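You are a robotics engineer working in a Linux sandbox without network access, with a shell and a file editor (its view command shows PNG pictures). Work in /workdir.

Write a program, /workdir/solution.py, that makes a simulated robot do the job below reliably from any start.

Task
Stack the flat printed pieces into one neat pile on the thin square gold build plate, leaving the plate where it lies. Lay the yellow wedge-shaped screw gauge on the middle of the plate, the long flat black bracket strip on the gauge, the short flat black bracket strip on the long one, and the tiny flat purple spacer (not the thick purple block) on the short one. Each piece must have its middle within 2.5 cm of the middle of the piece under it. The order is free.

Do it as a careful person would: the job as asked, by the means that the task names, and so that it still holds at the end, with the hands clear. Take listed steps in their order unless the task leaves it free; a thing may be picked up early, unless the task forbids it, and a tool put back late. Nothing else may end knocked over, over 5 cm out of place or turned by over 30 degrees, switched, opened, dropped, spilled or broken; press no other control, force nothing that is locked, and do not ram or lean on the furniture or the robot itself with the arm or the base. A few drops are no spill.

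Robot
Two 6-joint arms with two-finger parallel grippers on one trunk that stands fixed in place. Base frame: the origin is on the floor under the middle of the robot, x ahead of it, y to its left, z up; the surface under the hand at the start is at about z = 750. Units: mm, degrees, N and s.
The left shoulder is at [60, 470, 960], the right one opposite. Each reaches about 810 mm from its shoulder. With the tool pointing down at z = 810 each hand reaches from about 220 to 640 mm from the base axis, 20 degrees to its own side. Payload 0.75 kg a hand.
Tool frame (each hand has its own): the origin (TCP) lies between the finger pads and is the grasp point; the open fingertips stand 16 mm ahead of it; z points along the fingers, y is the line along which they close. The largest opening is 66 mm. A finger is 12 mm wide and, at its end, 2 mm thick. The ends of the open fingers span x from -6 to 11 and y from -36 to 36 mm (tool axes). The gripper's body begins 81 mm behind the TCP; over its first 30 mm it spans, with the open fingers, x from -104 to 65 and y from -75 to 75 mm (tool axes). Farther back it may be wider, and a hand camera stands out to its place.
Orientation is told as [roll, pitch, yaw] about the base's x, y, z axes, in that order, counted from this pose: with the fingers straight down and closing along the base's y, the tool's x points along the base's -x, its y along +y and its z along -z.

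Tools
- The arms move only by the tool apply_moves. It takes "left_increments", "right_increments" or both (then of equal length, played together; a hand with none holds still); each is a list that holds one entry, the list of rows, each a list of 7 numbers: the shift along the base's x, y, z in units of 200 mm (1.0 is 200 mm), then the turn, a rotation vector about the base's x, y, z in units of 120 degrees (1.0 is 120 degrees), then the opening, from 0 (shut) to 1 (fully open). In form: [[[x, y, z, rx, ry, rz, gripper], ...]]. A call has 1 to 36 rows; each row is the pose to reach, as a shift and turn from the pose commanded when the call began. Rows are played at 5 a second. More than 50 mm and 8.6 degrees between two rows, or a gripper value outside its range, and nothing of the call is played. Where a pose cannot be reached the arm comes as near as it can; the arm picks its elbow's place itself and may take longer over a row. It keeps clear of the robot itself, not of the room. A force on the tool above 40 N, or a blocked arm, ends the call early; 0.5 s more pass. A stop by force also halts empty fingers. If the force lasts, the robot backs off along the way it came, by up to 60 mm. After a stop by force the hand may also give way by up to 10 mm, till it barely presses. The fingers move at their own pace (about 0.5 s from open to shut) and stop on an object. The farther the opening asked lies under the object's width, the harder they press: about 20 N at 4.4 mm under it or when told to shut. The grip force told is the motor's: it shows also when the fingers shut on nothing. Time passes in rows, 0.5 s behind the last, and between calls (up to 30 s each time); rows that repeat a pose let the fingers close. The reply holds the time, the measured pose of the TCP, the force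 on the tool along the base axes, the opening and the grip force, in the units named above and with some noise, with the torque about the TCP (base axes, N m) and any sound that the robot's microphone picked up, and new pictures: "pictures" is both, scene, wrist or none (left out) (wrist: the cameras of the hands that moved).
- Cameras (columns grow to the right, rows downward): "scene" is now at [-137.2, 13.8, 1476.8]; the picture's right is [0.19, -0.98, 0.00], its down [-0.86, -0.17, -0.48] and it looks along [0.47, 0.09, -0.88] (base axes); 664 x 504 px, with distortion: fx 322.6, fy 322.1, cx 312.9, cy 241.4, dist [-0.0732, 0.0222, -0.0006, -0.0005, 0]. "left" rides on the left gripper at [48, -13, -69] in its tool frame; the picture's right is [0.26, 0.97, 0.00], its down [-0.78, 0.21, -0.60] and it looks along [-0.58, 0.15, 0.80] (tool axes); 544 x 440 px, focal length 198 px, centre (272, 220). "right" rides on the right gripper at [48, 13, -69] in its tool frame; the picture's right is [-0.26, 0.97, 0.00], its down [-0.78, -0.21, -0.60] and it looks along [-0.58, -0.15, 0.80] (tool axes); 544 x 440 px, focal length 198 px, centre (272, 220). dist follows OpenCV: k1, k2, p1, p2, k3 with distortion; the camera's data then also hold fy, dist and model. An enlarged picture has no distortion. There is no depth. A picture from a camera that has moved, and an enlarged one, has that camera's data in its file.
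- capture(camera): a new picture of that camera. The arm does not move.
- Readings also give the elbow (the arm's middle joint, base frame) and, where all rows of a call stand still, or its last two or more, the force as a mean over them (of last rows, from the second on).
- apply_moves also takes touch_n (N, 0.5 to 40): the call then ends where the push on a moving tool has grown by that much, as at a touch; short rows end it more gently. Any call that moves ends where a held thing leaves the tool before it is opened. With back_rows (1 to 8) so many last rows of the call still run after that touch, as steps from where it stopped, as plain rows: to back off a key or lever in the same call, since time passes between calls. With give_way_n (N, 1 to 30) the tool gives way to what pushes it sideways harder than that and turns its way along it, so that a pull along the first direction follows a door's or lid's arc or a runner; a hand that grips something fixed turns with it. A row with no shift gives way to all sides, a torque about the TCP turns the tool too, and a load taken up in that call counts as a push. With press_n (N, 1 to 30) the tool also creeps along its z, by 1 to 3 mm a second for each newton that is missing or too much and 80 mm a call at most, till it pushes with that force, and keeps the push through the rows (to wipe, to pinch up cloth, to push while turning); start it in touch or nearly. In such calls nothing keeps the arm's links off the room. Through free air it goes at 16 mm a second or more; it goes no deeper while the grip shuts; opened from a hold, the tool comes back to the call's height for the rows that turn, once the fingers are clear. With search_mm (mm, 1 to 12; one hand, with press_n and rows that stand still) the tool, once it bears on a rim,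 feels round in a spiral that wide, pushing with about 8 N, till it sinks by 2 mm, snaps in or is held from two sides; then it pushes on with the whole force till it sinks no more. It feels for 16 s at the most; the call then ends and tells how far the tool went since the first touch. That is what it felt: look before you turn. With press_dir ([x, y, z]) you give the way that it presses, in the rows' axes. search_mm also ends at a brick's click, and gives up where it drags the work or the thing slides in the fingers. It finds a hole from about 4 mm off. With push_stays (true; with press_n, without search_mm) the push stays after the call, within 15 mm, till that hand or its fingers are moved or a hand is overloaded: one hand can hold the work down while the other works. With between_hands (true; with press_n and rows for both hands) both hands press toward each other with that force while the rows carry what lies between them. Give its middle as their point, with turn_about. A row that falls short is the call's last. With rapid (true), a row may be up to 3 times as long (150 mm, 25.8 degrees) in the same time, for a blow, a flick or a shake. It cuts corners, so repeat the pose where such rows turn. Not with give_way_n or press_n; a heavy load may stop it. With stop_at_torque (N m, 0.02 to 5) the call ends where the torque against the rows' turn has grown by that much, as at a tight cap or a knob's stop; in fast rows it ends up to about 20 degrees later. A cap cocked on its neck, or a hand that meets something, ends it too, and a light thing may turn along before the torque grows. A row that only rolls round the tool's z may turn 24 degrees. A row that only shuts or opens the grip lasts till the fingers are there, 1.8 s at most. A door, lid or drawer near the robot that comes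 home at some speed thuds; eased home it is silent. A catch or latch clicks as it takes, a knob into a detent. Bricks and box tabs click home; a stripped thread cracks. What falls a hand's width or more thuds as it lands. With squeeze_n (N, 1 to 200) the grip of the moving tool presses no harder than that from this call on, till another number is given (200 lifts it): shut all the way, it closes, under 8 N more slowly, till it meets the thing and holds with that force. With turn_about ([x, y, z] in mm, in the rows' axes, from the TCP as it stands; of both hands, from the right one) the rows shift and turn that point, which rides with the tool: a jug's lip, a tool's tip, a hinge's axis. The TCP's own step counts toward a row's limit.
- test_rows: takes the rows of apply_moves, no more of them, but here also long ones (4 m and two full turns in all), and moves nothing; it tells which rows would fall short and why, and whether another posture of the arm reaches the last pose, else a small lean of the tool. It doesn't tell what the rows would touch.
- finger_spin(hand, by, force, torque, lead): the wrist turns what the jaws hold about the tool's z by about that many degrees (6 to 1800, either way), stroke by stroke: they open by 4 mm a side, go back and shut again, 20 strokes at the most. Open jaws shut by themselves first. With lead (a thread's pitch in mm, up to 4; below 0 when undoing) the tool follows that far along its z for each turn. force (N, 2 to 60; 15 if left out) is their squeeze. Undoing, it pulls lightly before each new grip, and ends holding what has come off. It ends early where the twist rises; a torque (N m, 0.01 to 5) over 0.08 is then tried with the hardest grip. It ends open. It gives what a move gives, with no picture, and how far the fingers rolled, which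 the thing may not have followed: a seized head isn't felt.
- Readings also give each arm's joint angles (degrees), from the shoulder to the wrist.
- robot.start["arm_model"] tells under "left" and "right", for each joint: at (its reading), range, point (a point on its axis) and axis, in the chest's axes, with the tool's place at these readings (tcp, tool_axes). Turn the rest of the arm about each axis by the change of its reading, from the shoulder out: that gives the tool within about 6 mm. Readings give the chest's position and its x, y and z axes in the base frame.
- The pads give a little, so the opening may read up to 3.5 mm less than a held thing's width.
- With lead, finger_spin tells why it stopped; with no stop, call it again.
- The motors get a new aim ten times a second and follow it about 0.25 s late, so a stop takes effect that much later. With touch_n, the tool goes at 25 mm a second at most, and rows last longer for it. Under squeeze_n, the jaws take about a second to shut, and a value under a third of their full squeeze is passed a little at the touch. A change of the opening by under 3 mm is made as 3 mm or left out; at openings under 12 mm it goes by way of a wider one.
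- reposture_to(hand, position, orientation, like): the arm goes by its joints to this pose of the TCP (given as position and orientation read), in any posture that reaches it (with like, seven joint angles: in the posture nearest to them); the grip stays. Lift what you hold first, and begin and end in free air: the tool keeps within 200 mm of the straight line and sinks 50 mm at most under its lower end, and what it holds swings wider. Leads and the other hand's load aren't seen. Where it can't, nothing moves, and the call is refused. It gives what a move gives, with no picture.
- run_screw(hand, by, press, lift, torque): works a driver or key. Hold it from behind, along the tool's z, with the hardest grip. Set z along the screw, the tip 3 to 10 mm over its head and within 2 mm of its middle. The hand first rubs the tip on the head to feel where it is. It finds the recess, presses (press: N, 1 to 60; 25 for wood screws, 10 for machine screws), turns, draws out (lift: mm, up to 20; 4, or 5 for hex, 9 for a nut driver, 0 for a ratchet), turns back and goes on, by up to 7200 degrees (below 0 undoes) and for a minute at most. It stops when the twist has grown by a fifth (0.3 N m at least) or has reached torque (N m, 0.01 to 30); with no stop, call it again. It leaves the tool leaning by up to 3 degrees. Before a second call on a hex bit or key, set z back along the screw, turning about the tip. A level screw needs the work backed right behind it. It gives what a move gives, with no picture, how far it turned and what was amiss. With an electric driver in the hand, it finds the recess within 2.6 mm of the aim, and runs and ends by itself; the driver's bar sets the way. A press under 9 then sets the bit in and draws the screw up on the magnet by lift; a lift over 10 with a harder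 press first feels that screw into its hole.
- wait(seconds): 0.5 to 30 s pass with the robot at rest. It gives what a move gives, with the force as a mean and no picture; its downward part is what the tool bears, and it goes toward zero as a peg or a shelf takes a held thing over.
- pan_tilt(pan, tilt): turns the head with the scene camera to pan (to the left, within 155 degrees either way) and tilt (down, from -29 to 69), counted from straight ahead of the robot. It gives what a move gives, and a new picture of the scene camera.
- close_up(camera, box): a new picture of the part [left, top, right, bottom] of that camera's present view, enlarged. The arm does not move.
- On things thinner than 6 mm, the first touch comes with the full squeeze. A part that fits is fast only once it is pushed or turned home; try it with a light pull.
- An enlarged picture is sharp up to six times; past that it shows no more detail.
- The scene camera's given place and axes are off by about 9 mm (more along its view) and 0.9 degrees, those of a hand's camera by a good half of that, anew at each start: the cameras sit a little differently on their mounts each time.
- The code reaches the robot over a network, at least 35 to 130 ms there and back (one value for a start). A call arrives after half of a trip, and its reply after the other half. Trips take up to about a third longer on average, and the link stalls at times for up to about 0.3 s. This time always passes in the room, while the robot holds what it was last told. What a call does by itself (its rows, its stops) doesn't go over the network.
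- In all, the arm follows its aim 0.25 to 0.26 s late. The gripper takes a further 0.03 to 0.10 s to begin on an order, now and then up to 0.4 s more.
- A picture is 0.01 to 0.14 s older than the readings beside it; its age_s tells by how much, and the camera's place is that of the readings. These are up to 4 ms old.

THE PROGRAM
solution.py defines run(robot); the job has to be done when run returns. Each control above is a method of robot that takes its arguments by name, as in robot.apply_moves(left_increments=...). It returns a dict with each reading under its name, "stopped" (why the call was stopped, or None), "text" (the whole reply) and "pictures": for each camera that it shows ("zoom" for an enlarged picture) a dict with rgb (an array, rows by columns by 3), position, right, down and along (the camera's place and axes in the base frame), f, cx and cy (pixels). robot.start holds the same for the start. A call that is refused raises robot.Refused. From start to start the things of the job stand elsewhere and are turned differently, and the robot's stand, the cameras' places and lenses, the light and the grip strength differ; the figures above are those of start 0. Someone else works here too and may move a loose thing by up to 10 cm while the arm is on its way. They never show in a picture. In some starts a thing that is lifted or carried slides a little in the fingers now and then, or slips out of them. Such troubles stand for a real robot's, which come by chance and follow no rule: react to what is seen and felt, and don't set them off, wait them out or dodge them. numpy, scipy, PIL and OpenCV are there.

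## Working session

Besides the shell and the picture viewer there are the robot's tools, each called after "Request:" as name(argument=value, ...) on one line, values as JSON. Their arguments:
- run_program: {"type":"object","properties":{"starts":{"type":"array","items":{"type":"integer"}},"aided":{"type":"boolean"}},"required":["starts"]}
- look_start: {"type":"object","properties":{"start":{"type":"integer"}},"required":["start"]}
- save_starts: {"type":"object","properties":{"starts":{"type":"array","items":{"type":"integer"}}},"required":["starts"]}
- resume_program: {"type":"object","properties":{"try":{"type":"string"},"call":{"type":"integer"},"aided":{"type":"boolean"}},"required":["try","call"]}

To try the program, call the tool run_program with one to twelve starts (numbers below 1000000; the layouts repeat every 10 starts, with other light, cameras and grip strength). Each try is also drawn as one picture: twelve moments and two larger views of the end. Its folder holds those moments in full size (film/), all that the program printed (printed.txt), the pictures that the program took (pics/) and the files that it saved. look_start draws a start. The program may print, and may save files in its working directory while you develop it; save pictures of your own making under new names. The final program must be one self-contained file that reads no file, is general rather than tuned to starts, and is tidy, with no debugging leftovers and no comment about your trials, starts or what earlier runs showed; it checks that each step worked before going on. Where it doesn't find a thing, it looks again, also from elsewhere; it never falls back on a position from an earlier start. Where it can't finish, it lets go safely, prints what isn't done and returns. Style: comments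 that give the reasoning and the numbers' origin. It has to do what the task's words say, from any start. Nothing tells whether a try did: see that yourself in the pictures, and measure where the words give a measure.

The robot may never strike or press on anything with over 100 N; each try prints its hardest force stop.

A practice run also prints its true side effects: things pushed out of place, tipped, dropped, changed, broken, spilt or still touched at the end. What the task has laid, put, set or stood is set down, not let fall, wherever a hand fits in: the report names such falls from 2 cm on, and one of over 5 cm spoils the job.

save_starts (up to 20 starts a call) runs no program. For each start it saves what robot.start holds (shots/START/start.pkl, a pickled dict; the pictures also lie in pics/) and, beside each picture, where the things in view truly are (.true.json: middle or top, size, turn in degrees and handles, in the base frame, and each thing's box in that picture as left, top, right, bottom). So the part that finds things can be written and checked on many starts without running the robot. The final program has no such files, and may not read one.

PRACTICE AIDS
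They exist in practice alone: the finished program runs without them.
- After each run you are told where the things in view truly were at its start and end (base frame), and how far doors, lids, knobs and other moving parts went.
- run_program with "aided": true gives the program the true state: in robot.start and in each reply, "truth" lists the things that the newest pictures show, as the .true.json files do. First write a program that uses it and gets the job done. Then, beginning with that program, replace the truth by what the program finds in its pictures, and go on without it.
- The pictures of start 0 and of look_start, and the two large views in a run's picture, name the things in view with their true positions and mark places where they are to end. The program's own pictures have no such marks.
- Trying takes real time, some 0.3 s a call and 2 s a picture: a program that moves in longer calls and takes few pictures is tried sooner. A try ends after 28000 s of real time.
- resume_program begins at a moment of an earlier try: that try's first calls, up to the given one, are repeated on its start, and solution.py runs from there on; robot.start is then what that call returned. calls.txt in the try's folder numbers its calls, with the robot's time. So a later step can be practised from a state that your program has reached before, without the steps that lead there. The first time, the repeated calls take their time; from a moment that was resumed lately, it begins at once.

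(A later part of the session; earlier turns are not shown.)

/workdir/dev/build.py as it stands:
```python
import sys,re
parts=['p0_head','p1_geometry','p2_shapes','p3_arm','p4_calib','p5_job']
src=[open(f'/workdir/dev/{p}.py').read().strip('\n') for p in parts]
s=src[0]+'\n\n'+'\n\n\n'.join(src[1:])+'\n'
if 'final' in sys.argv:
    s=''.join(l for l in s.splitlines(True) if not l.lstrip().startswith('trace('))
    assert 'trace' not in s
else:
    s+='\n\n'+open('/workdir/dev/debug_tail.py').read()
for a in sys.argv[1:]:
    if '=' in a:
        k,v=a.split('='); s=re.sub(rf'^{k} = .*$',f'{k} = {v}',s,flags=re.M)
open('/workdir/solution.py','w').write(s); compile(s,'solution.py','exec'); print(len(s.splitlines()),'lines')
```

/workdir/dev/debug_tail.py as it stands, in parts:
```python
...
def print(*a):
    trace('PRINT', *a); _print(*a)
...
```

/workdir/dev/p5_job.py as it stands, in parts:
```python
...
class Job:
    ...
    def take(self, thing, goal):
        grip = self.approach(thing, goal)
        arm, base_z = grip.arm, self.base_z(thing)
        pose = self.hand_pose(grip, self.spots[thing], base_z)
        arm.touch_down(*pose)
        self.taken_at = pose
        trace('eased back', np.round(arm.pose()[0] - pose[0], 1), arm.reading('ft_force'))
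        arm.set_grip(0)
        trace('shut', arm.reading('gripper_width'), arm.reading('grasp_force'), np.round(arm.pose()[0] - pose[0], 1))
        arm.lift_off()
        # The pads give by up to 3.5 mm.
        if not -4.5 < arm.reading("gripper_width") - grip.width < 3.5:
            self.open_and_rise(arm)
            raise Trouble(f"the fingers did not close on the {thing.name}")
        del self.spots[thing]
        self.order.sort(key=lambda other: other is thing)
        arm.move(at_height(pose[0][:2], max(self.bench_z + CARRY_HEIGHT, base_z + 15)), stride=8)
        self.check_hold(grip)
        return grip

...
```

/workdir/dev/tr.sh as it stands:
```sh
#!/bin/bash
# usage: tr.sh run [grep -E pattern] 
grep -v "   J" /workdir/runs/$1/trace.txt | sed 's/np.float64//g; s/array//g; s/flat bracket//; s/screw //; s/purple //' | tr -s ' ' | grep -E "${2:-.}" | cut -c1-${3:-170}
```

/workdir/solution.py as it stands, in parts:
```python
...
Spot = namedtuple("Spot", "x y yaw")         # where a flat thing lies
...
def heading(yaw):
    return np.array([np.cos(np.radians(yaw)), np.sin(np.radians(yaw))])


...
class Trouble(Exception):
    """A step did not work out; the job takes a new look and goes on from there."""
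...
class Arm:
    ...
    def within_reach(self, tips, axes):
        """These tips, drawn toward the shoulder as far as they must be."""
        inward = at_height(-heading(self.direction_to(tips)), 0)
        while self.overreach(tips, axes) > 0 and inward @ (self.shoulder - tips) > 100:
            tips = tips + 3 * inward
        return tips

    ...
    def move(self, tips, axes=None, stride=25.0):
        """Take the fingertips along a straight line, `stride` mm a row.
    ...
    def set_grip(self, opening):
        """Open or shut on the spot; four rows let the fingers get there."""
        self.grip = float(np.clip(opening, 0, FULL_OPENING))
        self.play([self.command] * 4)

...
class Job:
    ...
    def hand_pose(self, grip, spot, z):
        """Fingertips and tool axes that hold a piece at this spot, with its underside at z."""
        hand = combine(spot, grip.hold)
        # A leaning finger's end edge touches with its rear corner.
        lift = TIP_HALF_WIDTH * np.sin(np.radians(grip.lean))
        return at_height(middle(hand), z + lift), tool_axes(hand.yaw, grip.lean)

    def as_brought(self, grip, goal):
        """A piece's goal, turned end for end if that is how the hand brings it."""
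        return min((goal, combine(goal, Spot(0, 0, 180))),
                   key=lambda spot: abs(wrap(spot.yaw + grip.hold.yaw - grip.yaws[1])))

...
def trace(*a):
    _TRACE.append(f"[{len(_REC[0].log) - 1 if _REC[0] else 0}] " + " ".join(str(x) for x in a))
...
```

Request:
run_program(starts=[24,25,27,30], aided=true)

```text
start 24: the program ran to its end; ended at 322 s after 254 calls; force stops 0; side effects: none; picture: runs/015_start24/film.png
truly, at the start (base frame, mm): screw gauge middle [373.0, 157.0, 751.0], turned -90.0 degrees; gold build plate middle [294.0, -44.0, 751.0], turned 160.0 degrees; long flat bracket middle [365.0, -259.0, 751.0], turned 0.0 degrees; short flat bracket middle [421.0, 197.0, 751.0], turned 0.0 degrees; purple spacer middle [286.0, -207.0, 753.0], turned 53.0 degrees; kitchen scale tare button middle [511.0, -208.0, 769.0], slid to -0.0 (shut 0.0, open 2.0); sanding block middle [520.0, 170.0, 765.0], turned -86.0 degrees; sponge middle [520.0, 20.0, 766.0]; kitchen scale middle [595.0, -150.0, 759.0], turned -88.0 degrees; pliers middle [487.0, -372.0, 758.0], turned -86.0 degrees; press handle middle [621.0, -370.0, 954.0], slid to -0.0 (shut 0.0, open 58.0); iron's lead middle [669.0, -326.0, 972.0]; brass brush middle [547.0, 320.0, 756.0], turned -5.0 degrees; lab beaker middle [670.0, 90.0, 797.0], turned -90.0 degrees; short hex key middle [663.0, 218.0, 751.0], turned -102.0 degrees; lid middle [750.0, -130.0, 913.0], turned -90.0 degrees
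truly, at the end (base frame, mm): screw gauge middle [300.0, -43.0, 753.0], turned -25.0 degrees; gold build plate middle [295.0, -44.0, 751.0], turned 160.0 degrees; long flat bracket middle [295.0, -48.0, 755.0], turned -16.0 degrees; short flat bracket middle [296.0, -46.0, 758.0], turned -16.0 degrees; purple spacer middle [298.0, -47.0, 763.0], turned -17.0 degrees; pliers middle [487.0, -372.0, 758.0], turned -86.0 degrees; press handle middle [621.0, -370.0, 954.0], slid to -0.0 (shut 0.0, open 58.0); printed block middle [550.0, -510.0, 760.0], turned -90.0 degrees; brass brush middle [547.0, 320.0, 756.0], turned -5.0 degrees; kitchen scale tare button middle [511.0, -208.0, 769.0], slid to -0.0 (shut 0.0, open 2.0); glue stick middle [495.0, -640.0, 798.0], turned -90.0 degrees; iron's lead middle [669.0, -326.0, 972.0]; sanding block middle [520.0, 170.0, 765.0], turned -86.0 degrees; printed block middle [550.0, -590.0, 760.0], turned -90.0 degrees; insert press switch middle [672.0, -411.0, 792.0], turned to -12.0 degrees (shut -12.0, open 12.0); failed print middle [640.0, -512.0, 756.0], turned -115.0 degrees
truly, parts that move: kitchen scale tare button slides from 0 (shut) to 2 (open) mm: -0 at the start, -0 to -0 on the way, -0 at the end; press handle slides from 0 (shut) to 58 (open) mm: -0 at the start, -0 to -0 on the way, -0 at the end; insert press switch turns from -12 (shut) to 12 (open) degrees: -12 at the start, -12 to -12 on the way, -12 at the end
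Taking a new look: the long flat bracket is not where it was.
The pile is complete.

start 25: the program ran to its end; ended at 304 s after 235 calls; force stops 0; side effects: none; picture: runs/015_start25/film.png
truly, at the start (base frame, mm): screw gauge middle [396.0, 195.0, 751.0], turned -90.0 degrees; gold build plate middle [352.0, 0.0, 751.0], turned -87.0 degrees; long flat bracket middle [326.0, -318.0, 751.0], turned 0.0 degrees; short flat bracket middle [398.0, 125.0, 751.0], turned 0.0 degrees; purple spacer middle [384.0, -156.0, 753.0], turned 1.0 degrees; sanding block middle [520.0, 120.0, 765.0], turned -86.0 degrees; brass brush middle [547.0, 270.0, 756.0], turned -5.0 degrees; sponge middle [520.0, -30.0, 766.0]; kitchen scale tare button middle [511.0, -258.0, 769.0], slid to -0.0 (shut 0.0, open 2.0); kitchen scale middle [595.0, -200.0, 759.0], turned -88.0 degrees; short hex key middle [663.0, 168.0, 751.0], turned -102.0 degrees; lab beaker middle [670.0, 40.0, 797.0], turned -90.0 degrees; pliers middle [487.0, -421.0, 758.0], turned -86.0 degrees; press handle middle [621.0, -420.0, 954.0], slid to -0.0 (shut 0.0, open 58.0); iron's lead middle [669.0, -376.0, 972.0]; long hex key middle [709.0, 214.0, 751.0], turned -65.0 degrees
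truly, at the end (base frame, mm): screw gauge middle [359.0, 6.0, 753.0], turned -7.0 degrees; gold build plate middle [352.0, 0.0, 751.0], turned -87.0 degrees; long flat bracket middle [358.0, -3.0, 755.0], turned 2.0 degrees; short flat bracket middle [359.0, 0.0, 758.0], turned 4.0 degrees; purple spacer middle [357.0, 0.0, 763.0], turned 3.0 degrees; pliers middle [487.0, -421.0, 758.0], turned -86.0 degrees; press handle middle [621.0, -420.0, 954.0], slid to -0.0 (shut 0.0, open 58.0); kitchen scale tare button middle [511.0, -258.0, 769.0], slid to -0.0 (shut 0.0, open 2.0); iron's lead middle [669.0, -376.0, 972.0]; brass brush middle [547.0, 270.0, 756.0], turned -5.0 degrees; printed block middle [550.0, -560.0, 760.0], turned -90.0 degrees; glue stick middle [495.0, -690.0, 798.0], turned -90.0 degrees; printed block middle [550.0, -640.0, 760.0], turned -90.0 degrees; sanding block middle [520.0, 120.0, 765.0], turned -86.0 degrees; kitchen scale middle [595.0, -200.0, 759.0], turned -88.0 degrees; insert press switch middle [672.0, -461.0, 792.0], turned to -12.0 degrees (shut -12.0, open 12.0)
truly, parts that move: kitchen scale tare button slides from 0 (shut) to 2 (open) mm: -0 at the start, -0 to -0 on the way, -0 at the end; press handle slides from 0 (shut) to 58 (open) mm: -0 at the start, -0 to -0 on the way, -0 at the end; insert press switch turns from -12 (shut) to 12 (open) degrees: -12 at the start, -12 to -12 on the way, -12 at the end
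The pile is complete.

start 27: the program ran to its end; ended at 367 s after 274 calls; force stops 0; side effects: none; picture: runs/015_start27/film.png
truly, at the start (base frame, mm): screw gauge middle [314.0, 186.0, 751.0], turned -90.0 degrees; gold build plate middle [329.0, -20.0, 751.0], turned -20.0 degrees; long flat bracket middle [338.0, -286.0, 751.0], turned 0.0 degrees; short flat bracket middle [311.0, 129.0, 751.0], turned 0.0 degrees; purple spacer middle [396.0, -245.0, 753.0], turned -159.0 degrees; kitchen scale tare button middle [511.0, -258.0, 769.0], slid to -0.0 (shut 0.0, open 2.0); sanding block middle [520.0, 120.0, 765.0], turned -86.0 degrees; sponge middle [520.0, -30.0, 766.0]; kitchen scale middle [595.0, -200.0, 759.0], turned -88.0 degrees; press handle middle [621.0, -420.0, 954.0], slid to -0.0 (shut 0.0, open 58.0); pliers middle [487.0, -422.0, 758.0], turned -86.0 degrees; iron's lead middle [669.0, -376.0, 972.0]; brass brush middle [547.0, 270.0, 756.0], turned -5.0 degrees; lid middle [750.0, -180.0, 913.0], turned -90.0 degrees; printed cup middle [690.0, -60.0, 785.0], turned -90.0 degrees; lab beaker middle [670.0, 40.0, 797.0], turned -90.0 degrees
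truly, at the end (base frame, mm): screw gauge middle [335.0, -9.0, 753.0], turned -25.0 degrees; gold build plate middle [329.0, -14.0, 751.0], turned -20.0 degrees; long flat bracket middle [333.0, -15.0, 755.0], turned -16.0 degrees; short flat bracket middle [334.0, -12.0, 758.0], turned -15.0 degrees; purple spacer middle [333.0, -13.0, 763.0], turned 164.0 degrees; pliers middle [487.0, -422.0, 758.0], turned -86.0 degrees; press handle middle [621.0, -420.0, 954.0], slid to -0.0 (shut 0.0, open 58.0); kitchen scale tare button middle [511.0, -258.0, 769.0], slid to -0.0 (shut 0.0, open 2.0); iron's lead middle [669.0, -376.0, 972.0]; brass brush middle [547.0, 270.0, 756.0], turned -5.0 degrees; printed block middle [550.0, -560.0, 760.0], turned -90.0 degrees; glue stick middle [495.0, -690.0, 798.0], turned -90.0 degrees; printed block middle [550.0, -640.0, 760.0], turned -90.0 degrees; sanding block middle [520.0, 120.0, 765.0], turned -86.0 degrees; kitchen scale middle [595.0, -200.0, 759.0], turned -88.0 degrees; insert press switch middle [671.0, -461.0, 792.0], turned to -12.0 degrees (shut -12.0, open 12.0)
truly, parts that move: kitchen scale tare button slides from 0 (shut) to 2 (open) mm: -0 at the start, -0 to -0 on the way, -0 at the end; press handle slides from 0 (shut) to 58 (open) mm: -0 at the start, -0 to -0 on the way, -0 at the end; insert press switch turns from -12 (shut) to 12 (open) degrees: -12 at the start, -12 to -12 on the way, -12 at the end
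Taking a new look: the screw gauge is not where it was.
Taking a new look: the left arm was stopped: stopped in row 4 (left hand): the held thing left the tool; the commanded pose is now the measured one.
The pile is complete.

start 30: the program ran to its end; ended at 295 s after 237 calls; force stops 0; side effects: none; picture: runs/015_start30/film.png
truly, at the start (base frame, mm): screw gauge middle [270.0, 208.0, 751.0], turned -90.0 degrees; gold build plate middle [323.0, -11.0, 751.0], turned 148.0 degrees; long flat bracket middle [283.0, -177.0, 751.0], turned 0.0 degrees; short flat bracket middle [390.0, 284.0, 751.0], turned 0.0 degrees; purple spacer middle [260.0, -290.0, 753.0], turned -50.0 degrees; sanding block middle [520.0, 170.0, 765.0], turned -86.0 degrees; brass brush middle [547.0, 320.0, 756.0], turned -5.0 degrees; filament end middle [609.0, 244.0, 752.0], turned -96.0 degrees; kitchen scale tare button middle [511.0, -208.0, 769.0], slid to -0.0 (shut 0.0, open 2.0); short hex key middle [663.0, 218.0, 751.0], turned -102.0 degrees; sponge middle [520.0, 20.0, 766.0]; failed print middle [692.0, 364.0, 756.0], turned -70.0 degrees; long hex key middle [709.0, 264.0, 751.0], turned -65.0 degrees; lab beaker middle [670.0, 90.0, 797.0], turned -90.0 degrees; kitchen scale middle [595.0, -150.0, 759.0], turned -88.0 degrees; pliers middle [487.0, -372.0, 758.0], turned -86.0 degrees
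truly, at the end (base frame, mm): screw gauge middle [325.0, -5.0, 753.0], turned -41.0 degrees; gold build plate middle [323.0, -11.0, 751.0], turned 148.0 degrees; long flat bracket middle [321.0, -9.0, 755.0], turned -31.0 degrees; short flat bracket middle [319.0, -8.0, 758.0], turned -30.0 degrees; purple spacer middle [317.0, -9.0, 763.0], turned -29.0 degrees; pliers middle [487.0, -372.0, 758.0], turned -86.0 degrees; press handle middle [621.0, -370.0, 954.0], slid to -0.0 (shut 0.0, open 58.0); brass brush middle [547.0, 320.0, 756.0], turned -5.0 degrees; printed block middle [550.0, -510.0, 760.0], turned -90.0 degrees; kitchen scale tare button middle [511.0, -208.0, 769.0], slid to -0.0 (shut 0.0, open 2.0); glue stick middle [495.0, -640.0, 798.0], turned -90.0 degrees; iron's lead middle [669.0, -326.0, 972.0]; printed block middle [550.0, -590.0, 760.0], turned -90.0 degrees; sanding block middle [520.0, 170.0, 765.0], turned -86.0 degrees; insert press switch middle [672.0, -411.0, 792.0], turned to -12.0 degrees (shut -12.0, open 12.0); failed print middle [640.0, -512.0, 756.0], turned -115.0 degrees
truly, parts that move: kitchen scale tare button slides from 0 (shut) to 2 (open) mm: -0 at the start, -0 to -0 on the way, -0 at the end; press handle slides from 0 (shut) to 58 (open) mm: -0 at the start, -0 to -0 on the way, -0 at the end; insert press switch turns from -12 (shut) to 12 (open) degrees: -12 at the start, -12 to -12 on the way, -12 at the end
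The pile is complete.
```

```bash
cd /workdir; dev/tr.sh 015_start27 "again|anywhere|shut|eased|PRINT|STOP|grip|retry|TRUTH gold" 130 | awk -F'[][]' '$2>=42' | grep -v "again spacer 12\|again gold build plate 12" | head -70; for r in 24 25 30; do dev/tr.sh 015_start$r "shut|eased back|retry|real" 130 | tr '\n' ';' | sed 's/eased back//g'; echo; done
```

```text
[43] again gauge 25 [303.6 186.9 -89.2] 750.3 -> (([304.9, 187.5, -89.1]), (0.88))
[43] grip gauge left [ 0.7 -4.3 9. ] [ 28.8 6. 0. -80.1 -19.2]
[45] again gauge 12 [304.9 187.5 -89.1] 750.3 -> None
[45] grip gauge left [ 0.7 -4.3 9. ] [ 28.8 6. 0. -80.1 -19.2]
[48] again gauge 25 [304.9 187.5 -89.1] 750.3 -> None
[48] PRINT Taking a new look: the gauge is not where it was.
[58] again short 12 [309.1 130.2 0.6] 750.3 -> (([309.1, 130.3, 0.7]), (0.87))
[58] again long 12 [ 340.9 -283.5 0.6] 750.3 -> (([ 340.8, -283.5, 0.6]), (0.87))
[58] again gauge 12 [304.9 187.5 -89.1] 750.3 -> None
[58] anywhere gauge (([348.5, 225.5, -93.3]), (0.84))
[58] again gauge 12 [348.5 225.5 -93.3] 750.3 -> (([348.4, 225.4, -93.4]), (0.87))
[58] grip gauge left [ 0.7 -4.3 9. ] [ 28.8 6. 0. -84.4 -19.1]
[60] again gauge 25 [348.4 225.4 -93.4] 750.3 -> (([350.1, 226.2, -93.7]), (0.88))
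[60] grip gauge left [ 0.7 -4.3 9. ] [ 28.8 6. 0. -84.7 -19.1]
[62] again gauge 12 [350.1 226.2 -93.7] 750.3 -> (([350.1, 226.2, -93.4]), (0.86))
[73] eased back [ 2.5 -2. 0. ] [-1.5, 2.4, 8.4]
[74] shut 29.8 25.2 [ 3. -2.1 -0.1]
[78] again gold build plate 8 [ 329.5 -14.1 -109.1] 750.3 -> (([ 332.5, -13.7, -109. ]), (0.99))
[98] eased [ 1.4 -3.6 -0.5] 29.4
[99] TRUTH gold build plate [329.0, -19.0, 751.0] -20.0 0 [750.0, 751.0]
[102] again gauge 15 [329.5 -14.1 -28.1] 751.3 -> (([329.6, -17.5, -24.8]), (0.86))
[102] grip long right [0. 0. 0.] [ 15.5 6. 0. 0.6 -15.8]
[107] again long 25 [ 340.8 -283.5 0.6] 750.3 -> (([ 338.7, -285.3, 0.7]), (0.77))
[107] grip long right [0. 0. 0.] [ 15.5 6. 0. 0.7 -15.8]
[109] again long 12 [ 338.7 -285.3 0.7] 750.3 -> (([ 338.5, -285.7, 0.8]), (0.66))
[118] eased back [-2. -0.1 1.3] [-2.3, -2.9, 10.5]
[119] shut 14.9 25.2 [-2. -0.3 1.3]
[125] again gauge 8 [329.6 -17.5 -24.8] 751.3 -> (([335.8, -20.6, -25.4]), (0.86))
[140] eased [ 1.1 0.7 -0.2] 14.9
[144] again long 15 [329.6 -17.5 -15.8] 754.3 -> (([332.2, -16.8, -15.9]), (0.7))
[144] grip short left [0. 0. 0.] [ 12.5 6. 0. 0.7 -15.9]
[149] again short 25 [309.1 130.3 0.7] 750.3 -> (([309.1, 131. , 0.9]), (0.86))
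[149] grip short left [0. 0. 0.] [ 12.5 6. 0. 0.9 -15.9]
[151] again short 12 [309.1 131. 0.9] 750.3 -> (([309.1, 131.1, 0.3]), (0.82))
[164] eased back [ 0.6 -1. -0.6] [-2.8, 5.9, 8.2]
[165] shut 12.0 24.9 [ 1.1 -2.3 -0.5]
[169] STOPPED stopped in row 4 (left hand): the held thing left the tool; the commanded pose is now the measured one
[169] PRINT Taking a new look: the left arm was stopped: stopped in row 4 (left hand): the held thing left the tool; the commanded
[181] anywhere short (([318.8, 91.5, -3.9]), (0.57))
[181] again long 12 [332.2 -16.8 -15.9] 754.3 -> (([333. , -15.7, -15.8]), (0.6))
[181] again gauge 12 [329.6 -17.5 -24.8] 751.3 -> (([330.1, -18.5, -25.1]), (0.82))
[181] again short 12 [318.8 91.5 -3.9] 751.3 -> (([318.1, 91.3, -3.8]), (0.76))
[181] grip short left [0. 0. 0.] [ 12.5 6. 0. -3.8 -15.8]
[183] again short 25 [318.1 91.3 -3.8] 751.3 -> (([318.2, 91.9, -4.3]), (0.8))
[183] grip short left [0. 0. 0.] [ 12.5 6. 0. -4.3 -15.8]
[185] again short 12 [318.2 91.9 -4.3] 751.3 -> (([318.1, 92.4, -5. ]), (0.73))
[198] TRUTH gold build plate [329.0, -20.0, 751.0] -20.0 0 [750.0, 751.0]
[198] eased back [ 0.7 -1.6 -0.4] [-2.7, 5.0, 6.1]
[199] TRUTH gold build plate [329.0, -14.0, 751.0] -20.0 0 [750.0, 751.0]
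[199] shut 12.0 24.9 [ 0.6 -1.9 -0.4]
[204] again long 8 [333. -15.7 -15.8] 754.3 -> (([332.2, -9.7, -14.9]), (0.46))
[220] eased [-0.4 1. 0.1] 12.0
[224] again short 15 [332.2 -9.7 -14.9] 756.3 -> (([333.1, -9.9, -14.5]), (0.6))
[224] grip spacer right [0. 0. 0.] [ 9.5 6. 0. 22.3 -14.5]
[229] again spacer 25 [ 398.3 -242.2 22.3] 750.3 -> (([ 396.9, -243.6, 21.8]), 0.97)
[229] grip spacer right [0. 0. 0.] [ 9.5 6. 0. 21.8 -14.5]
[239] eased back [-0.8 -0. 1.8] [2.1, 0.1, 8.2]
[240] shut 9.0 24.8 [ 0.4 -2. 1.7]
[245] again short 8 [333.1 -9.9 -14.5] 756.3 -> (([333.7, -11.8, -15.5]), (0.6))
[259] eased [-1.1 -0.3 0.5] 8.8
[263] again spacer 15 [333.7 -11.8 -15.5] 758.3 -> (([332.9, -12.2, -15.4]), 0.98)
[274] again short 12 [333.7 -11.8 -15.5] 756.3 -> (([333.1, -9.7, -13.6]), (0.7))
[274] again long 12 [332.2 -9.7 -14.9] 754.3 -> (([333.3, -13.4, -15.3]), (0.63))
[274] again gauge 12 [330.1 -18.5 -25.1] 751.3 -> (([329.8, -15. , -24.6]), (0.79))
[274] PRINT The pile is complete.
[57]  [-0.9 0.8 -0.5] [-1.1, 1.2, 8.4];[58] shut 25.2 32.8 [-0.1 0.7 -0.6];[121]  [ 2.1 1.7 -0.2] [-10.7, -6.0, 8.2];[122] shut 14.8 33.3 [ 2.5 0.7 -0.3];[172]  [-0.1 -0.4 -0.2] [-0.1, -0.4, 10.1];[173] shut 11.8 32.7 [ 0.6 0.3 -0.2];[215]  [-1.7 -2. -0.4] [-0.6, 0.0, 12.3];[216] shut 8.8 32.8 [-1.3 -1.9 -0.4];[254] real time 538 clock 321.5;
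[58]  [ 1.7 -1. -0.4] [0.0, -0.4, 9.6];[59] shut 29.3 27.3 [-0.5 -1.7 -0.6];[106]  [0.7 0.7 0.6] [-7.3, -2.5, 10.2];[107] shut 14.8 26.7 [ 1.1 -0.2 0.5];[149]  [ 0.8 -0.8 -0.9] [-4.3, 2.8, 6.8];[150] shut 12.0 26.7 [ 1.4 -1.3 -0.6];[196]  [ 0.7 1.3 -0.3] [-4.4, -3.8, 8.7];[197] shut 8.9 27.5 [ 1.7 0.9 -0.3];[235] real time 511 clock 303.4;
[57]  [ 1. -1.2 0. ] [-3.7, 6.1, 7.6];[58] shut 29.6 28.0 [ 1.6 -2.4 0.2];[103]  [ 0.2 -0.6 -1.2] [-2.8, -2.8, 12.9];[104] shut 15.0 27.6 [ 0.1 0.1 -0.9];[154]  [ 0.6 -0.2 0.3] [-9.7, 3.2, 9.5];[155] shut 11.9 27.4 [ 1.8 -1.5 0.3];[202]  [ 0.9 0.8 -0.5] [-3.4, -5.1, 11.2];[203] shut 8.8 27.3 [ 0.7 0.6 -0.6];[237] real time 501 clock 294.3;
```

```bash
cd /workdir/dev; cat > e4.py <<'E'
_put = Job.put
_dropped = set()
def _put_drop(job, grip, goal):
    thing, arm = grip.thing, grip.arm
    if thing not in _dropped:
        _dropped.add(thing)
        rng = np.random.default_rng(int(abs(arm.robot.start['pictures']['scene']['position'][0]) * 1000) + len(_dropped))
        g = job.as_brought(grip, goal)
        off = heading(rng.uniform(0, 360)) * rng.uniform(6, 24)
        g = Spot(g.x + off[0], g.y + off[1], g.yaw + rng.uniform(-15, 15))
        tips, axes = job.hand_pose(grip, g, job.bench_z + 27)
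        arm.move(arm.within_reach(tips, axes), axes)
        trace('DROP', thing.name, np.round(off, 1))
        try: arm.set_grip(grip.width + 8)
        finally: job.taken_at = None
        raise Trouble('test drop')
    return _put(job, grip, goal)
Job.put = _put_drop
E
python3 build.py ROUNDS=12 "EXPERIMENT='e4'"; grep -n "^EXPERIMENT\|^ROUNDS" ../solution.py
```

```text
1499 lines
977:ROUNDS = 12
1461:EXPERIMENT = 'e4'
```

Request:
run_program(starts=[31,33,36,38], aided=true)

```text
start 31: the program ran to its end; ended at 881 s after 644 calls; force stops 0; side effects: none; picture: runs/016_start31/film.png
truly, at the start (base frame, mm): screw gauge middle [362.0, 145.0, 751.0], turned -90.0 degrees; gold build plate middle [321.0, -62.0, 751.0], turned 88.0 degrees; long flat bracket middle [402.0, -170.0, 751.0], turned 0.0 degrees; short flat bracket middle [420.0, 136.0, 751.0], turned 0.0 degrees; purple spacer middle [357.0, -315.0, 753.0], turned -158.0 degrees; sponge middle [520.0, -80.0, 766.0]; sanding block middle [520.0, 70.0, 765.0], turned -86.0 degrees; kitchen scale tare button middle [511.0, -308.0, 769.0], slid to -0.0 (shut 0.0, open 2.0); brass brush middle [547.0, 220.0, 756.0], turned -5.0 degrees; kitchen scale middle [595.0, -250.0, 759.0], turned -88.0 degrees; lab beaker middle [670.0, -10.0, 797.0], turned -90.0 degrees; short hex key middle [663.0, 118.0, 751.0], turned -102.0 degrees; printed cup middle [690.0, -110.0, 785.0], turned -90.0 degrees; pliers middle [487.0, -471.0, 758.0], turned -86.0 degrees; lid middle [750.0, -230.0, 913.0], turned -90.0 degrees; press handle middle [621.0, -470.0, 954.0], slid to -0.0 (shut 0.0, open 58.0)
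truly, at the end (base frame, mm): screw gauge middle [340.0, -70.0, 753.0], turned -93.0 degrees; gold build plate middle [343.0, -68.0, 751.0], turned 87.0 degrees; long flat bracket middle [328.0, -70.0, 755.0], turned 95.0 degrees; short flat bracket middle [300.0, -97.0, 758.0], turned -94.0 degrees; purple spacer middle [357.0, -315.0, 753.0], turned -158.0 degrees; sponge middle [520.0, -80.0, 766.0]; sanding block middle [520.0, 70.0, 765.0], turned -86.0 degrees; lab beaker middle [670.0, -10.0, 797.0], turned -90.0 degrees; kitchen scale middle [595.0, -250.0, 759.0], turned -88.0 degrees; printed cup middle [690.0, -110.0, 785.0], turned -90.0 degrees; kitchen scale tare button middle [511.0, -308.0, 769.0], slid to -0.0 (shut 0.0, open 2.0); filament end middle [609.0, 145.0, 752.0], turned -96.0 degrees; lid middle [750.0, -230.0, 913.0], turned -90.0 degrees; short hex key middle [663.0, 118.0, 751.0], turned -102.0 degrees; alcohol bottle middle [750.0, -230.0, 834.0], turned -90.0 degrees; brass brush middle [547.0, 220.0, 756.0], turned -5.0 degrees
truly, parts that move: kitchen scale tare button slides from 0 (shut) to 2 (open) mm: -0 at the start, -0 to -0 on the way, -0 at the end; press handle slides from 0 (shut) to 58 (open) mm: -0 at the start, -0 to -0 on the way, -0 at the end; insert press switch turns from -12 (shut) to 12 (open) degrees: -12 at the start, -12 to -12 on the way, -12 at the end; second left parts cabinet drawer slides from 0 (shut) to 125 (open) mm: 0 at the start, 0 to 0 on the way, 0 at the end; large brass insert slides from 0 (shut) to 6 (open) mm: 0 at the start, 0 to 0 on the way, 0 at the end
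Taking a new look: test drop.
Taking a new look: the right arm was stopped: stopped in row 10 (right hand): the held thing left the tool; the commanded pose is now the measured one.
Taking a new look: test drop.
Taking a new look: the left arm was stopped: stopped in row 4 (left hand): the held thing left the tool; the commanded pose is now the measured one.
Taking a new look: the long flat bracket is not where it was.
Taking a new look: the long flat bracket has slipped out.
Taking a new look: the short flat bracket is not to be seen.
Taking a new look: the short flat bracket is not to be seen.
Taking a new look: the short flat bracket is not to be seen.
Taking a new look: the short flat bracket is not to be seen.
Taking a new look: the short flat bracket is not to be seen.
Taking a new look: the short flat bracket is not to be seen.
Not done. Still to be laid: short flat bracket, purple spacer

start 33: the program ran to its end; ended at 692 s after 486 calls; force stops 0; side effects: none; picture: runs/016_start33/film.png
truly, at the start (base frame, mm): screw gauge middle [283.0, 203.0, 751.0], turned -90.0 degrees; gold build plate middle [296.0, -8.0, 751.0], turned 76.0 degrees; long flat bracket middle [387.0, -284.0, 751.0], turned 0.0 degrees; short flat bracket middle [403.0, 194.0, 751.0], turned 0.0 degrees; purple spacer middle [315.0, -231.0, 753.0], turned -173.0 degrees; kitchen scale tare button middle [511.0, -208.0, 769.0], slid to -0.0 (shut 0.0, open 2.0); sanding block middle [520.0, 170.0, 765.0], turned -86.0 degrees; brass brush middle [547.0, 320.0, 756.0], turned -5.0 degrees; press handle middle [621.0, -370.0, 954.0], slid to -0.0 (shut 0.0, open 58.0); pliers middle [487.0, -372.0, 758.0], turned -86.0 degrees; kitchen scale middle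 [595.0, -150.0, 759.0], turned -88.0 degrees; sponge middle [520.0, 20.0, 766.0]; iron's lead middle [669.0, -326.0, 972.0]; short hex key middle [663.0, 218.0, 751.0], turned -102.0 degrees; lab beaker middle [670.0, 90.0, 797.0], turned -90.0 degrees; lid middle [750.0, -130.0, 913.0], turned -90.0 degrees
truly, at the end (base frame, mm): screw gauge middle [300.0, 2.0, 753.0], turned -13.0 degrees; gold build plate middle [296.0, -8.0, 751.0], turned 76.0 degrees; long flat bracket middle [284.0, -3.0, 755.0], turned 0.0 degrees; short flat bracket middle [403.0, 194.0, 751.0], turned 0.0 degrees; purple spacer middle [315.0, -231.0, 753.0], turned -173.0 degrees; kitchen scale tare button middle [511.0, -208.0, 769.0], slid to -0.0 (shut 0.0, open 2.0); sponge middle [520.0, 20.0, 766.0]; kitchen scale middle [595.0, -150.0, 759.0], turned -88.0 degrees; printed cup middle [690.0, -10.0, 785.0], turned -90.0 degrees; lid middle [750.0, -130.0, 913.0], turned -90.0 degrees; lab beaker middle [670.0, 90.0, 797.0], turned -90.0 degrees; alcohol bottle middle [750.0, -130.0, 834.0], turned -90.0 degrees; sanding block middle [520.0, 170.0, 765.0], turned -86.0 degrees; pliers middle [487.0, -372.0, 758.0], turned -86.0 degrees; iron's lead middle [669.0, -326.0, 972.0]; press handle middle [621.0, -370.0, 954.0], slid to -0.0 (shut 0.0, open 58.0)
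truly, parts that move: kitchen scale tare button slides from 0 (shut) to 2 (open) mm: -0 at the start, -0 to -0 on the way, -0 at the end; press handle slides from 0 (shut) to 58 (open) mm: -0 at the start, -0 to -0 on the way, -0 at the end; insert press switch turns from -12 (shut) to 12 (open) degrees: -12 at the start, -12 to -12 on the way, -12 at the end; large brass insert slides from 0 (shut) to 6 (open) mm: 0 at the start, 0 to 0 on the way, 0 at the end; alcohol spray bottle trigger turns from 0 (shut) to 20 (open) degrees: -0 at the start, -0 to -0 on the way, -0 at the end
Taking a new look: test drop.
Taking a new look: test drop.
Taking a new look: the long flat bracket is not to be seen.
Taking a new look: the long flat bracket is not to be seen.
Taking a new look: the long flat bracket is not to be seen.
Taking a new look: the long flat bracket is not to be seen.
Taking a new look: the long flat bracket is not to be seen.
Taking a new look: the long flat bracket is not to be seen.
Taking a new look: the long flat bracket is not to be seen.
Taking a new look: the long flat bracket is not to be seen.
Taking a new look: the long flat bracket is not to be seen.
Taking a new look: the long flat bracket is not to be seen.
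Taking a new look: the long flat bracket is not to be seen.
Not done. Still to be laid: long flat bracket, short flat bracket, purple spacer

start 36: the program ran to its end; ended at 827 s after 677 calls; force stops 0; side effects: none; picture: runs/016_start36/film.png
truly, at the start (base frame, mm): screw gauge middle [273.0, 230.0, 751.0], turned -90.0 degrees; gold build plate middle [329.0, -41.0, 751.0], turned 173.0 degrees; long flat bracket middle [347.0, -189.0, 751.0], turned 0.0 degrees; short flat bracket middle [424.0, 204.0, 751.0], turned 0.0 degrees; purple spacer middle [235.0, -204.0, 753.0], turned -90.0 degrees; brass brush middle [547.0, 270.0, 756.0], turned -5.0 degrees; sanding block middle [520.0, 120.0, 765.0], turned -86.0 degrees; failed print middle [692.0, 314.0, 756.0], turned -70.0 degrees; long hex key middle [709.0, 214.0, 751.0], turned -65.0 degrees; sponge middle [520.0, -30.0, 766.0]; kitchen scale tare button middle [511.0, -258.0, 769.0], slid to -0.0 (shut 0.0, open 2.0); lab beaker middle [670.0, 40.0, 797.0], turned -90.0 degrees; kitchen scale middle [595.0, -200.0, 759.0], turned -88.0 degrees; second left parts cabinet drawer middle [861.0, 305.0, 925.0], slid to 0.0 (shut 0.0, open 125.0); top left parts cabinet drawer middle [861.0, 305.0, 998.0], slid to 0.0 (shut 0.0, open 125.0); third left parts cabinet drawer middle [861.0, 305.0, 852.0], slid to 0.0 (shut 0.0, open 125.0)
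truly, at the end (base frame, mm): screw gauge middle [349.0, -38.0, 753.0], turned -97.0 degrees; gold build plate middle [341.0, -38.0, 751.0], turned 173.0 degrees; long flat bracket middle [333.0, -38.0, 755.0], turned 94.0 degrees; short flat bracket middle [339.0, -38.0, 763.0], turned -89.0 degrees; purple spacer middle [235.0, -204.0, 753.0], turned -90.0 degrees; sponge middle [520.0, -30.0, 766.0]; kitchen scale tare button middle [511.0, -258.0, 769.0], slid to -0.0 (shut 0.0, open 2.0); kitchen scale middle [595.0, -200.0, 759.0], turned -88.0 degrees; sanding block middle [520.0, 120.0, 765.0], turned -86.0 degrees; printed cup middle [690.0, -60.0, 785.0], turned -90.0 degrees; lab beaker middle [670.0, 40.0, 797.0], turned -90.0 degrees; lid middle [750.0, -180.0, 913.0], turned -90.0 degrees; alcohol bottle middle [750.0, -180.0, 834.0], turned -90.0 degrees; short hex key middle [663.0, 168.0, 751.0], turned -102.0 degrees; filament end middle [609.0, 194.0, 752.0], turned -96.0 degrees; pliers middle [487.0, -422.0, 758.0], turned -86.0 degrees
truly, parts that move: kitchen scale tare button slides from 0 (shut) to 2 (open) mm: -0 at the start, -0 to -0 on the way, -0 at the end; second left parts cabinet drawer slides from 0 (shut) to 125 (open) mm: 0 at the start, 0 to 0 on the way, 0 at the end; top left parts cabinet drawer slides from 0 (shut) to 125 (open) mm: 0 at the start, 0 to 0 on the way, 0 at the end; third left parts cabinet drawer slides from 0 (shut) to 125 (open) mm: 0 at the start, 0 to 0 on the way, 0 at the end; press handle slides from 0 (shut) to 58 (open) mm: -0 at the start, -0 to -0 on the way, -0 at the end; insert press switch turns from -12 (shut) to 12 (open) degrees: -12 at the start, -12 to -12 on the way, -12 at the end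; large brass insert slides from 0 (shut) to 6 (open) mm: 0 at the start, 0 to 0 on the way, 0 at the end
Taking a new look: test drop.
Taking a new look: test drop.
Taking a new look: the fingers did not close on the long flat bracket.
Taking a new look: the left arm was stopped: stopped in row 10 (left hand): the held thing left the tool; the commanded pose is now the measured one.
Taking a new look: test drop.
Taking a new look: the fingers did not close on the short flat bracket.
Taking a new look: the fingers did not close on the short flat bracket.
Taking a new look: the fingers did not close on the short flat bracket.
Taking a new look: the fingers did not close on the short flat bracket.
Taking a new look: the fingers did not close on the screw gauge.
Taking a new look: the right arm was stopped: stopped in row 3 (right hand): the held thing left the tool; the commanded pose is now the measured one.
Taking a new look: the screw gauge is not to be seen.
Taking a new look: the screw gauge is not to be seen.
Not done. Still to be laid: screw gauge, long flat bracket, short flat bracket, purple spacer

start 38: the program ran to its end; ended at 406 s after 324 calls; force stops 0; side effects: none; picture: runs/016_start38/film.png
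truly, at the start (base frame, mm): screw gauge middle [323.0, 152.0, 751.0], turned -90.0 degrees; gold build plate middle [462.0, -28.0, 751.0], turned -87.0 degrees; long flat bracket middle [500.0, -154.0, 751.0], turned 0.0 degrees; short flat bracket middle [538.0, 224.0, 751.0], turned 0.0 degrees; purple spacer middle [347.0, -344.0, 753.0], turned 152.0 degrees; sanding block middle [620.0, 120.0, 765.0], turned -86.0 degrees; kitchen scale tare button middle [611.0, -258.0, 769.0], slid to -0.0 (shut 0.0, open 2.0); sponge middle [620.0, -30.0, 766.0]; brass brush middle [647.0, 270.0, 756.0], turned -5.0 degrees
truly, at the end (base frame, mm): screw gauge middle [461.0, -39.0, 753.0], turned 157.0 degrees; gold build plate middle [463.0, -22.0, 751.0], turned -87.0 degrees; long flat bracket middle [466.0, -28.0, 755.0], turned -17.0 degrees; short flat bracket middle [465.0, -29.0, 758.0], turned -18.0 degrees; purple spacer middle [468.0, -29.0, 763.0], turned 173.0 degrees; pliers middle [587.0, -421.0, 758.0], turned -86.0 degrees; kitchen scale tare button middle [611.0, -258.0, 769.0], slid to -0.0 (shut 0.0, open 2.0); press handle middle [721.0, -420.0, 954.0], slid to -0.0 (shut 0.0, open 58.0)
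truly, parts that move: kitchen scale tare button slides from 0 (shut) to 2 (open) mm: -0 at the start, -0 to -0 on the way, -0 at the end; press handle slides from 0 (shut) to 58 (open) mm: -0 at the start, -0 to -0 on the way, -0 at the end; top grey drawer unit drawer slides from 0 (shut) to 455 (open) mm: 0 at the start, 0 to 0 on the way, 0 at the end; insert press switch turns from -12 (shut) to 12 (open) degrees: -12 at the start, -12 to -12 on the way, -12 at the end
Taking a new look: test drop.
Taking a new look: test drop.
Taking a new look: test drop.
Taking a new look: test drop.
The pile is complete.
```

```bash
cd /workdir; cat > dev/ev.py <<'E'
import sys,re
run=sys.argv[1]; lo=int(sys.argv[2]) if len(sys.argv)>2 else 0; hi=int(sys.argv[3]) if len(sys.argv)>3 else 9999
pend={}
for l in open(f'/workdir/runs/{run}/trace.txt'):
    m=re.match(r'\[(\d+)\] (.*)',l)
    if not m: print(l.rstrip()[:150]); continue
    c=int(m[1]); t=re.sub(r'np.float64|array|flat bracket|screw |purple |gold build |[()]|\.0(?=[,\] ]|$)','',m[2]); t=re.sub(r'\s+',' ',t).strip().replace('[ ','[')
    if not lo<=c<=hi: continue
    if t.startswith('TRUTH'): pend[t.split()[1]]=t[6:]; continue
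    if re.match(r'again|anywhere|shut|eased \[|PRINT|grip|retry|DROP|note',t):
        if t.startswith('again') and ' 12 ' in t and 'None' not in t:
            n=re.findall(r'\[([^\]]*)\]',t); a,b=[list(map(float,x.replace(',',' ').split())) for x in n[:2]]
            if abs(a[0]-b[0])+abs(a[1]-b[1])<3: continue
        if pend and not t.startswith('grip'): print('      T',' | '.join(pend.values())); pend={}
        print(c,t.replace('Taking a new look: ','')[:110])
E
python3 dev/ev.py 016_start33 60 235
```

```text
      T gauge [311, 30, 774] -23 1 [772, 776]
64 again plate 8 [296.6 -5.6 166.4] 749 -> [297.3, -5.6, 165.3], 0.88
      T gauge [300, 2, 780] -12 1 [778, 782]
65 DROP gauge [6.9 2.2]
      T gauge [300, 2, 753] -13 0 [751, 754]
66 PRINT test drop.
77 anywhere gauge [301.8, -3.9, -12.1], 0.75
77 grip long right [0. 0. 0.] [15.5 6. 0. 0.6 -3. ]
79 again long 25 [393.1 -280.7 0.6] 749 -> [390.8, -282.6, 0.5], 0.77
79 grip long right [0. 0. 0.] [15.5 6. 0. 0.5 -3. ]
      T long [387, -285, 751] 0 0 [750, 753]
92 shut 14.7 32.7 [2.1 -1.5 0.6]
      T long [302, -40, 775] -3 1 [773, 777]
97 again gauge 8 [301.1 -3.7 -12. ] 750 -> [306.5, -4.3, -11.6], 0.74
      T long [284, -3, 780] 0 0 [778, 782]
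98 DROP long [-12. 1.5]
      T long [284, -3, 755] 0 0 [754, 757]
99 PRINT test drop.
110 anywhere long [290.8, -0.7, 0.7], 0.37
112 anywhere long None
114 anywhere long None
116 anywhere long None
118 anywhere long None
120 anywhere long None
122 anywhere long None
126 anywhere long None
128 anywhere long None
130 anywhere long None
132 anywhere long None
134 anywhere long None
136 anywhere long None
136 PRINT the long is not to be seen.
145 anywhere long [290.8, -0.9, 0.6], 0.4
147 anywhere long None
149 anywhere long None
151 anywhere long None
153 anywhere long None
155 anywhere long None
157 anywhere long None
161 anywhere long None
163 anywhere long None
165 anywhere long None
167 anywhere long None
169 anywhere long None
171 anywhere long None
171 PRINT the long is not to be seen.
180 anywhere long [290.8, -0.7, 0.7], 0.37
182 anywhere long None
184 anywhere long None
186 anywhere long None
188 anywhere long None
190 anywhere long None
192 anywhere long None
196 anywhere long None
198 anywhere long None
200 anywhere long None
202 anywhere long None
204 anywhere long None
206 anywhere long None
206 PRINT the long is not to be seen.
215 anywhere long [290.8, -0.9, 0.6], 0.41
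217 anywhere long None
219 anywhere long None
221 anywhere long None
223 anywhere long None
225 anywhere long None
227 anywhere long None
231 anywhere long None
233 anywhere long None
235 anywhere long None
```

```bash
cd /workdir; python3 dev/ev.py 016_start31 60 470
```

```text
      T gauge [296, -78, 779] -89 0 [778, 781]
65 again plate 8 [319.1 -63. -2.3] 748.7 -> [319.4, -64.6, -1.3], 0.96
      T gauge [334, -68, 779] -96 0 [777, 780]
66 DROP gauge [15.3 -13.5]
      T gauge [335, -71, 753] -99 0 [751, 754]
67 PRINT test drop.
78 anywhere gauge [329.8, -70.8, -99. ], 0.86
78 grip gauge right [0.7 -4.3 189. ] [28.8 6. 0. 90.3 97.7]
80 again gauge 25 [329. -70.7 -98.7] 749.7 -> [329.6, -70.9, -98.6], 0.87
80 grip gauge right [0.7 -4.3 189. ] [28.8 6. 0. 90.4 97.7]
      T gauge [337, -71, 753] -98 0 [751, 755] | plate [325, -62, 751] 88 0 [750, 751]
95 shut 28.6 33.1 [1. 2. -0.8]
      T gauge [292, -58, 782] -91 0 [781, 784]
101 again plate 8 [319.2 -62.9 -2.3] 748.7 -> [323.3, -60.3, -1.6], 0.98
      T gauge [325, -65, 754] -91 0 [752, 756]
117 eased [-0.3 -2. 0.4] 28.6
      T gauge [325, -65, 753] -90 0 [751, 754]
121 again gauge 15 [319.2 -62.9 -91.3] 749.7 -> [318.9, -67. , -89.9], 0.87
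121 grip long right [16. 0. 0.] [15.5 6. 0. -0. 99.1]
124 again long 25 [404.4 -171.1 -0. ] 748.7 -> [404.8, -171.5, -0.1], 0.86
124 grip long right [16. 0. 0.] [15.5 6. 0. -0.1 99.1]
      T plate [328, -65, 751] 87 0 [750, 751] | gauge [327, -68, 753] -91 0 [751, 754] | long [402, -170, 751] 0 0 [750, 753]
140 shut 14.7 32.9 [-0.9 -0.2 -0.3]
      T long [354, -131, 752] 34 0 [751, 754]
144 PRINT the right arm was stopped: stopped in row 10 right hand: the held thing left the tool; the commanded pos
156 anywhere long [356.3, -132.5, 34.1], 0.59
156 again gauge 12 [318.9 -67. -89.9] 749.7 -> [320.4, -69. , -90.9], 0.89
156 again plate 12 [319.2 -62.9 -2.3] 748.7 -> [326. , -65.5, -3.2], 0.97
156 grip long right [-8. 0. 0.] [15.5 6. 0. 33.9 98.1]
158 again long 25 [355.9 -132.3 33.9] 749.7 -> [357. , -132.5, 33.9], 0.67
158 grip long right [-8. 0. 0.] [15.5 6. 0. 33.9 98.1]
      T plate [331, -70, 751] 87 0 [750, 751] | gauge [330, -72, 753] -90 0 [751, 754] | long [355, -130, 753] 34 0 [752, 754]
171 shut 14.7 33 [-0.4 0.2 -0.7]
      T long [284, -63, 781] 97 0 [779, 782]
177 again gauge 8 [320.4 -69. -90.9] 749.7 -> [323.3, -73.9, -90. ], 0.87
      T long [319, -73, 780] 111 0 [778, 781]
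178 DROP long [0.7 -6. ]
      T long [319, -73, 755] 111 0 [754, 757]
179 PRINT test drop.
190 anywhere long [324.3, -74.7, -69.8], 0.51
190 again gauge 12 [320.4 -69. -90.9] 749.7 -> [319.6, -73.4, -91. ], 0.7
190 again plate 12 [326. -65.5 -3.2] 748.7 -> [329.5, -70.6, -2.5], 0.97
190 again long 12 [324.3 -74.7 -69.8] 752.7 -> [320.3, -74.5, -68.5], 0.68
190 grip short left [0. 0. 0.] [12.5 6. 9. 0.1 -68.5]
192 again short 25 [422.2 134.7 0.1] 748.7 -> [421.6, 134.8, 0. ], 0.83
192 grip short left [0. 0. 0.] [12.5 6. 9. 0. -68.5]
      T short [421, 134, 751] 0 0 [750, 753]
209 shut 11.9 32.9 [1.3 -0.7 -1.4]
      T short [287, -84, 783] -68 0 [781, 784]
215 again long 8 [320.3 -74.5 -68.5] 752.7 -> [321. , -74.9, -68.7], 0.44
      T long [319, -73, 755] 110 0 [754, 757] | short [317, -75, 758] -54 0 [757, 759]
216 PRINT the left arm was stopped: stopped in row 4 left hand: the held thing left the tool; the commanded pose i
228 anywhere short [323.7, -77.1, -53.7], 0.39
228 again long 12 [321. -74.9 -68.7] 752.7 -> [324.1, -73.1, -73. ], 0.47
228 again gauge 12 [319.6 -73.4 -91. ] 749.7 -> [312.2, -73.3, -90.8], 0.48
228 grip long right [0. 0. 180.] [15.5 6. 0. 107. 0. ]
230 again long 25 [324.1 -73.1 -73. ] 749.7 -> None
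230 PRINT the long is not where it was.
241 anywhere short [323.7, -77.1, -53.7], 0.41
241 again long 12 [324.1 -73.1 -73. ] 749.7 -> [321.9, -74.9, -68.7], 0.47
241 grip long right [0. 0. 0.] [15.5 6. 0. -68.7 0. ]
243 again long 25 [321.9 -74.9 -68.7] 752.7 -> [321.1, -75.3, -69.4], 0.41
243 grip long right [0. 0. 0.] [15.5 6. 0. -69.4 0. ]
      T short [322, -73, 758] -64 0 [757, 759] | long [321, -72, 755] 110 0 [754, 757] | gauge [332, -71, 753] -91 0 [751, 754]
260 shut 14.7 33.6 [1.3 3.7 -1. ]
      T short [407, -167, 755] 6 0 [754, 757] | long [406, -167, 753] 180 0 [751, 754] | plate [331, -69, 751] 87 0 [750, 751]
282 eased [0.8 1.9 0.6] 14.7
      T long [406, -168, 752] 180 6 [750, 754] | short [407, -167, 755] 6 6 [752, 757]
286 again long 15 [404.4 -171.1 0. ] 748.7 -> [408.5, -169.5, -0.1], 0.5
286 grip gauge right [0.7 -4.3 189. ] [28.8 6. 0. 99.5 97.3]
289 again gauge 25 [312.6 -73.4 -89.5] 749.7 -> [326.1, -71.9, -90.7], 0.89
289 grip gauge right [0.7 -4.3 189. ] [28.8 6. 0. 98.3 97.3]
      T long [409, -167, 752] 180 5 [750, 754] | plate [337, -68, 751] 87 0 [750, 751] | gauge [333, -71, 754] -91 0 [752, 755] | short [410, -167, 754] 6 5 [752, 757]
306 shut 29 32.8 [1.3 0.9 -1.1]
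      T gauge [304, -64, 782] -92 0 [781, 784]
311 again plate 8 [329.3 -70.4 -2.7] 748.7 -> [335.3, -68.6, -2.8], 0.99
      T gauge [334, -70, 754] -92 1 [752, 756]
327 eased [-1.4 -0. -0.3] 29
      T gauge [334, -70, 753] -93 0 [751, 754]
331 again gauge 15 [329.3 -70.4 -91.7] 749.7 -> [328.7, -71.1, -92.3], 0.87
331 grip long right [24. 0. 0.] [15.5 6. 0. -0.1 -83.3]
334 again long 25 [408.5 -169.5 -0.1] 748.7 -> [411.7, -168.8, -0.1], 0.58
334 grip long right [24. 0. 0.] [15.5 6. 0. -0.1 -83.3]
      T short [409, -169, 755] 6 10 [752, 758] | gauge [336, -73, 753] -94 0 [751, 754] | plate [339, -71, 751] 86 0 [750, 751] | long [408, -167, 753] -180 10 [750, 755]
348 shut 14.7 32.8 [-1.4 0.1 0. ]
      T long [328, -158, 754] 111 177 [750, 757] | short [297, -78, 786] -82 94 [768, 803]
354 PRINT the long has slipped out.
      T short [298, -99, 758] -87 90 [751, 764]
366 anywhere long [372.4, 368.6, 2.9], 0.36
366 anywhere short None
366 again plate 12 [329.3 -70.4 -2.7] 748.7 -> [337.3, -71.8, -4.1], 0.95
368 anywhere long None
370 anywhere long None
372 anywhere long None
374 anywhere long None
376 anywhere long None
378 anywhere long None
382 anywhere long None
384 anywhere long None
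386 anywhere long None
388 anywhere long [330.6, -158.4, -69.3], 0.55
388 again long 15 [330.6 -158.4 -69.3] 749.7 -> [330.5, -158.5, -69.2], 0.66
390 grip long right [0. 0. 180.] [15.5 6. 0. 110.8 95. ]
392 again long 25 [330.5 -158.5 -69.2] 749.7 -> [330.1, -158.8, -68.8], 0.67
392 grip long right [0. 0. 180.] [15.5 6. 0. 111.2 95. ]
      T gauge [340, -70, 753] -93 0 [751, 754] | plate [343, -68, 751] 87 0 [750, 751] | long [327, -159, 754] 111 178 [750, 757] | short [299, -97, 758] -94 90 [751, 764]
405 shut 15 33.3 [-1.6 -0.9 -0.9]
      T long [296, -65, 782] 94 178 [779, 785] | short [300, -97, 758] -94 90 [751, 764]
410 again gauge 8 [329.5 -73.1 -94. ] 749.7 -> [333.3, -71.2, -92.7], 0.87
      T long [328, -70, 758] 95 178 [755, 761]
428 eased [0.6 2. 0.4] 14.7
      T long [328, -70, 755] 95 180 [754, 757]
432 again long 15 [329.5 -73.1 -85. ] 752.7 -> [330.5, -71.4, -85.2], 0.46
443 again gauge 12 [329.5 -73.1 -94. ] 749.7 -> [332.7, -70.2, -92.4], 0.88
443 anywhere short None
443 again plate 12 [337.3 -71.8 -4.1] 748.7 -> [341.1, -69.1, -2.8], 0.97
445 anywhere short None
447 anywhere short None
449 anywhere short None
451 anywhere short None
453 anywhere short None
455 anywhere short None
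459 anywhere short None
461 anywhere short None
463 anywhere short None
465 anywhere short None
467 anywhere short None
469 anywhere short None
469 PRINT the short is not to be seen.
```

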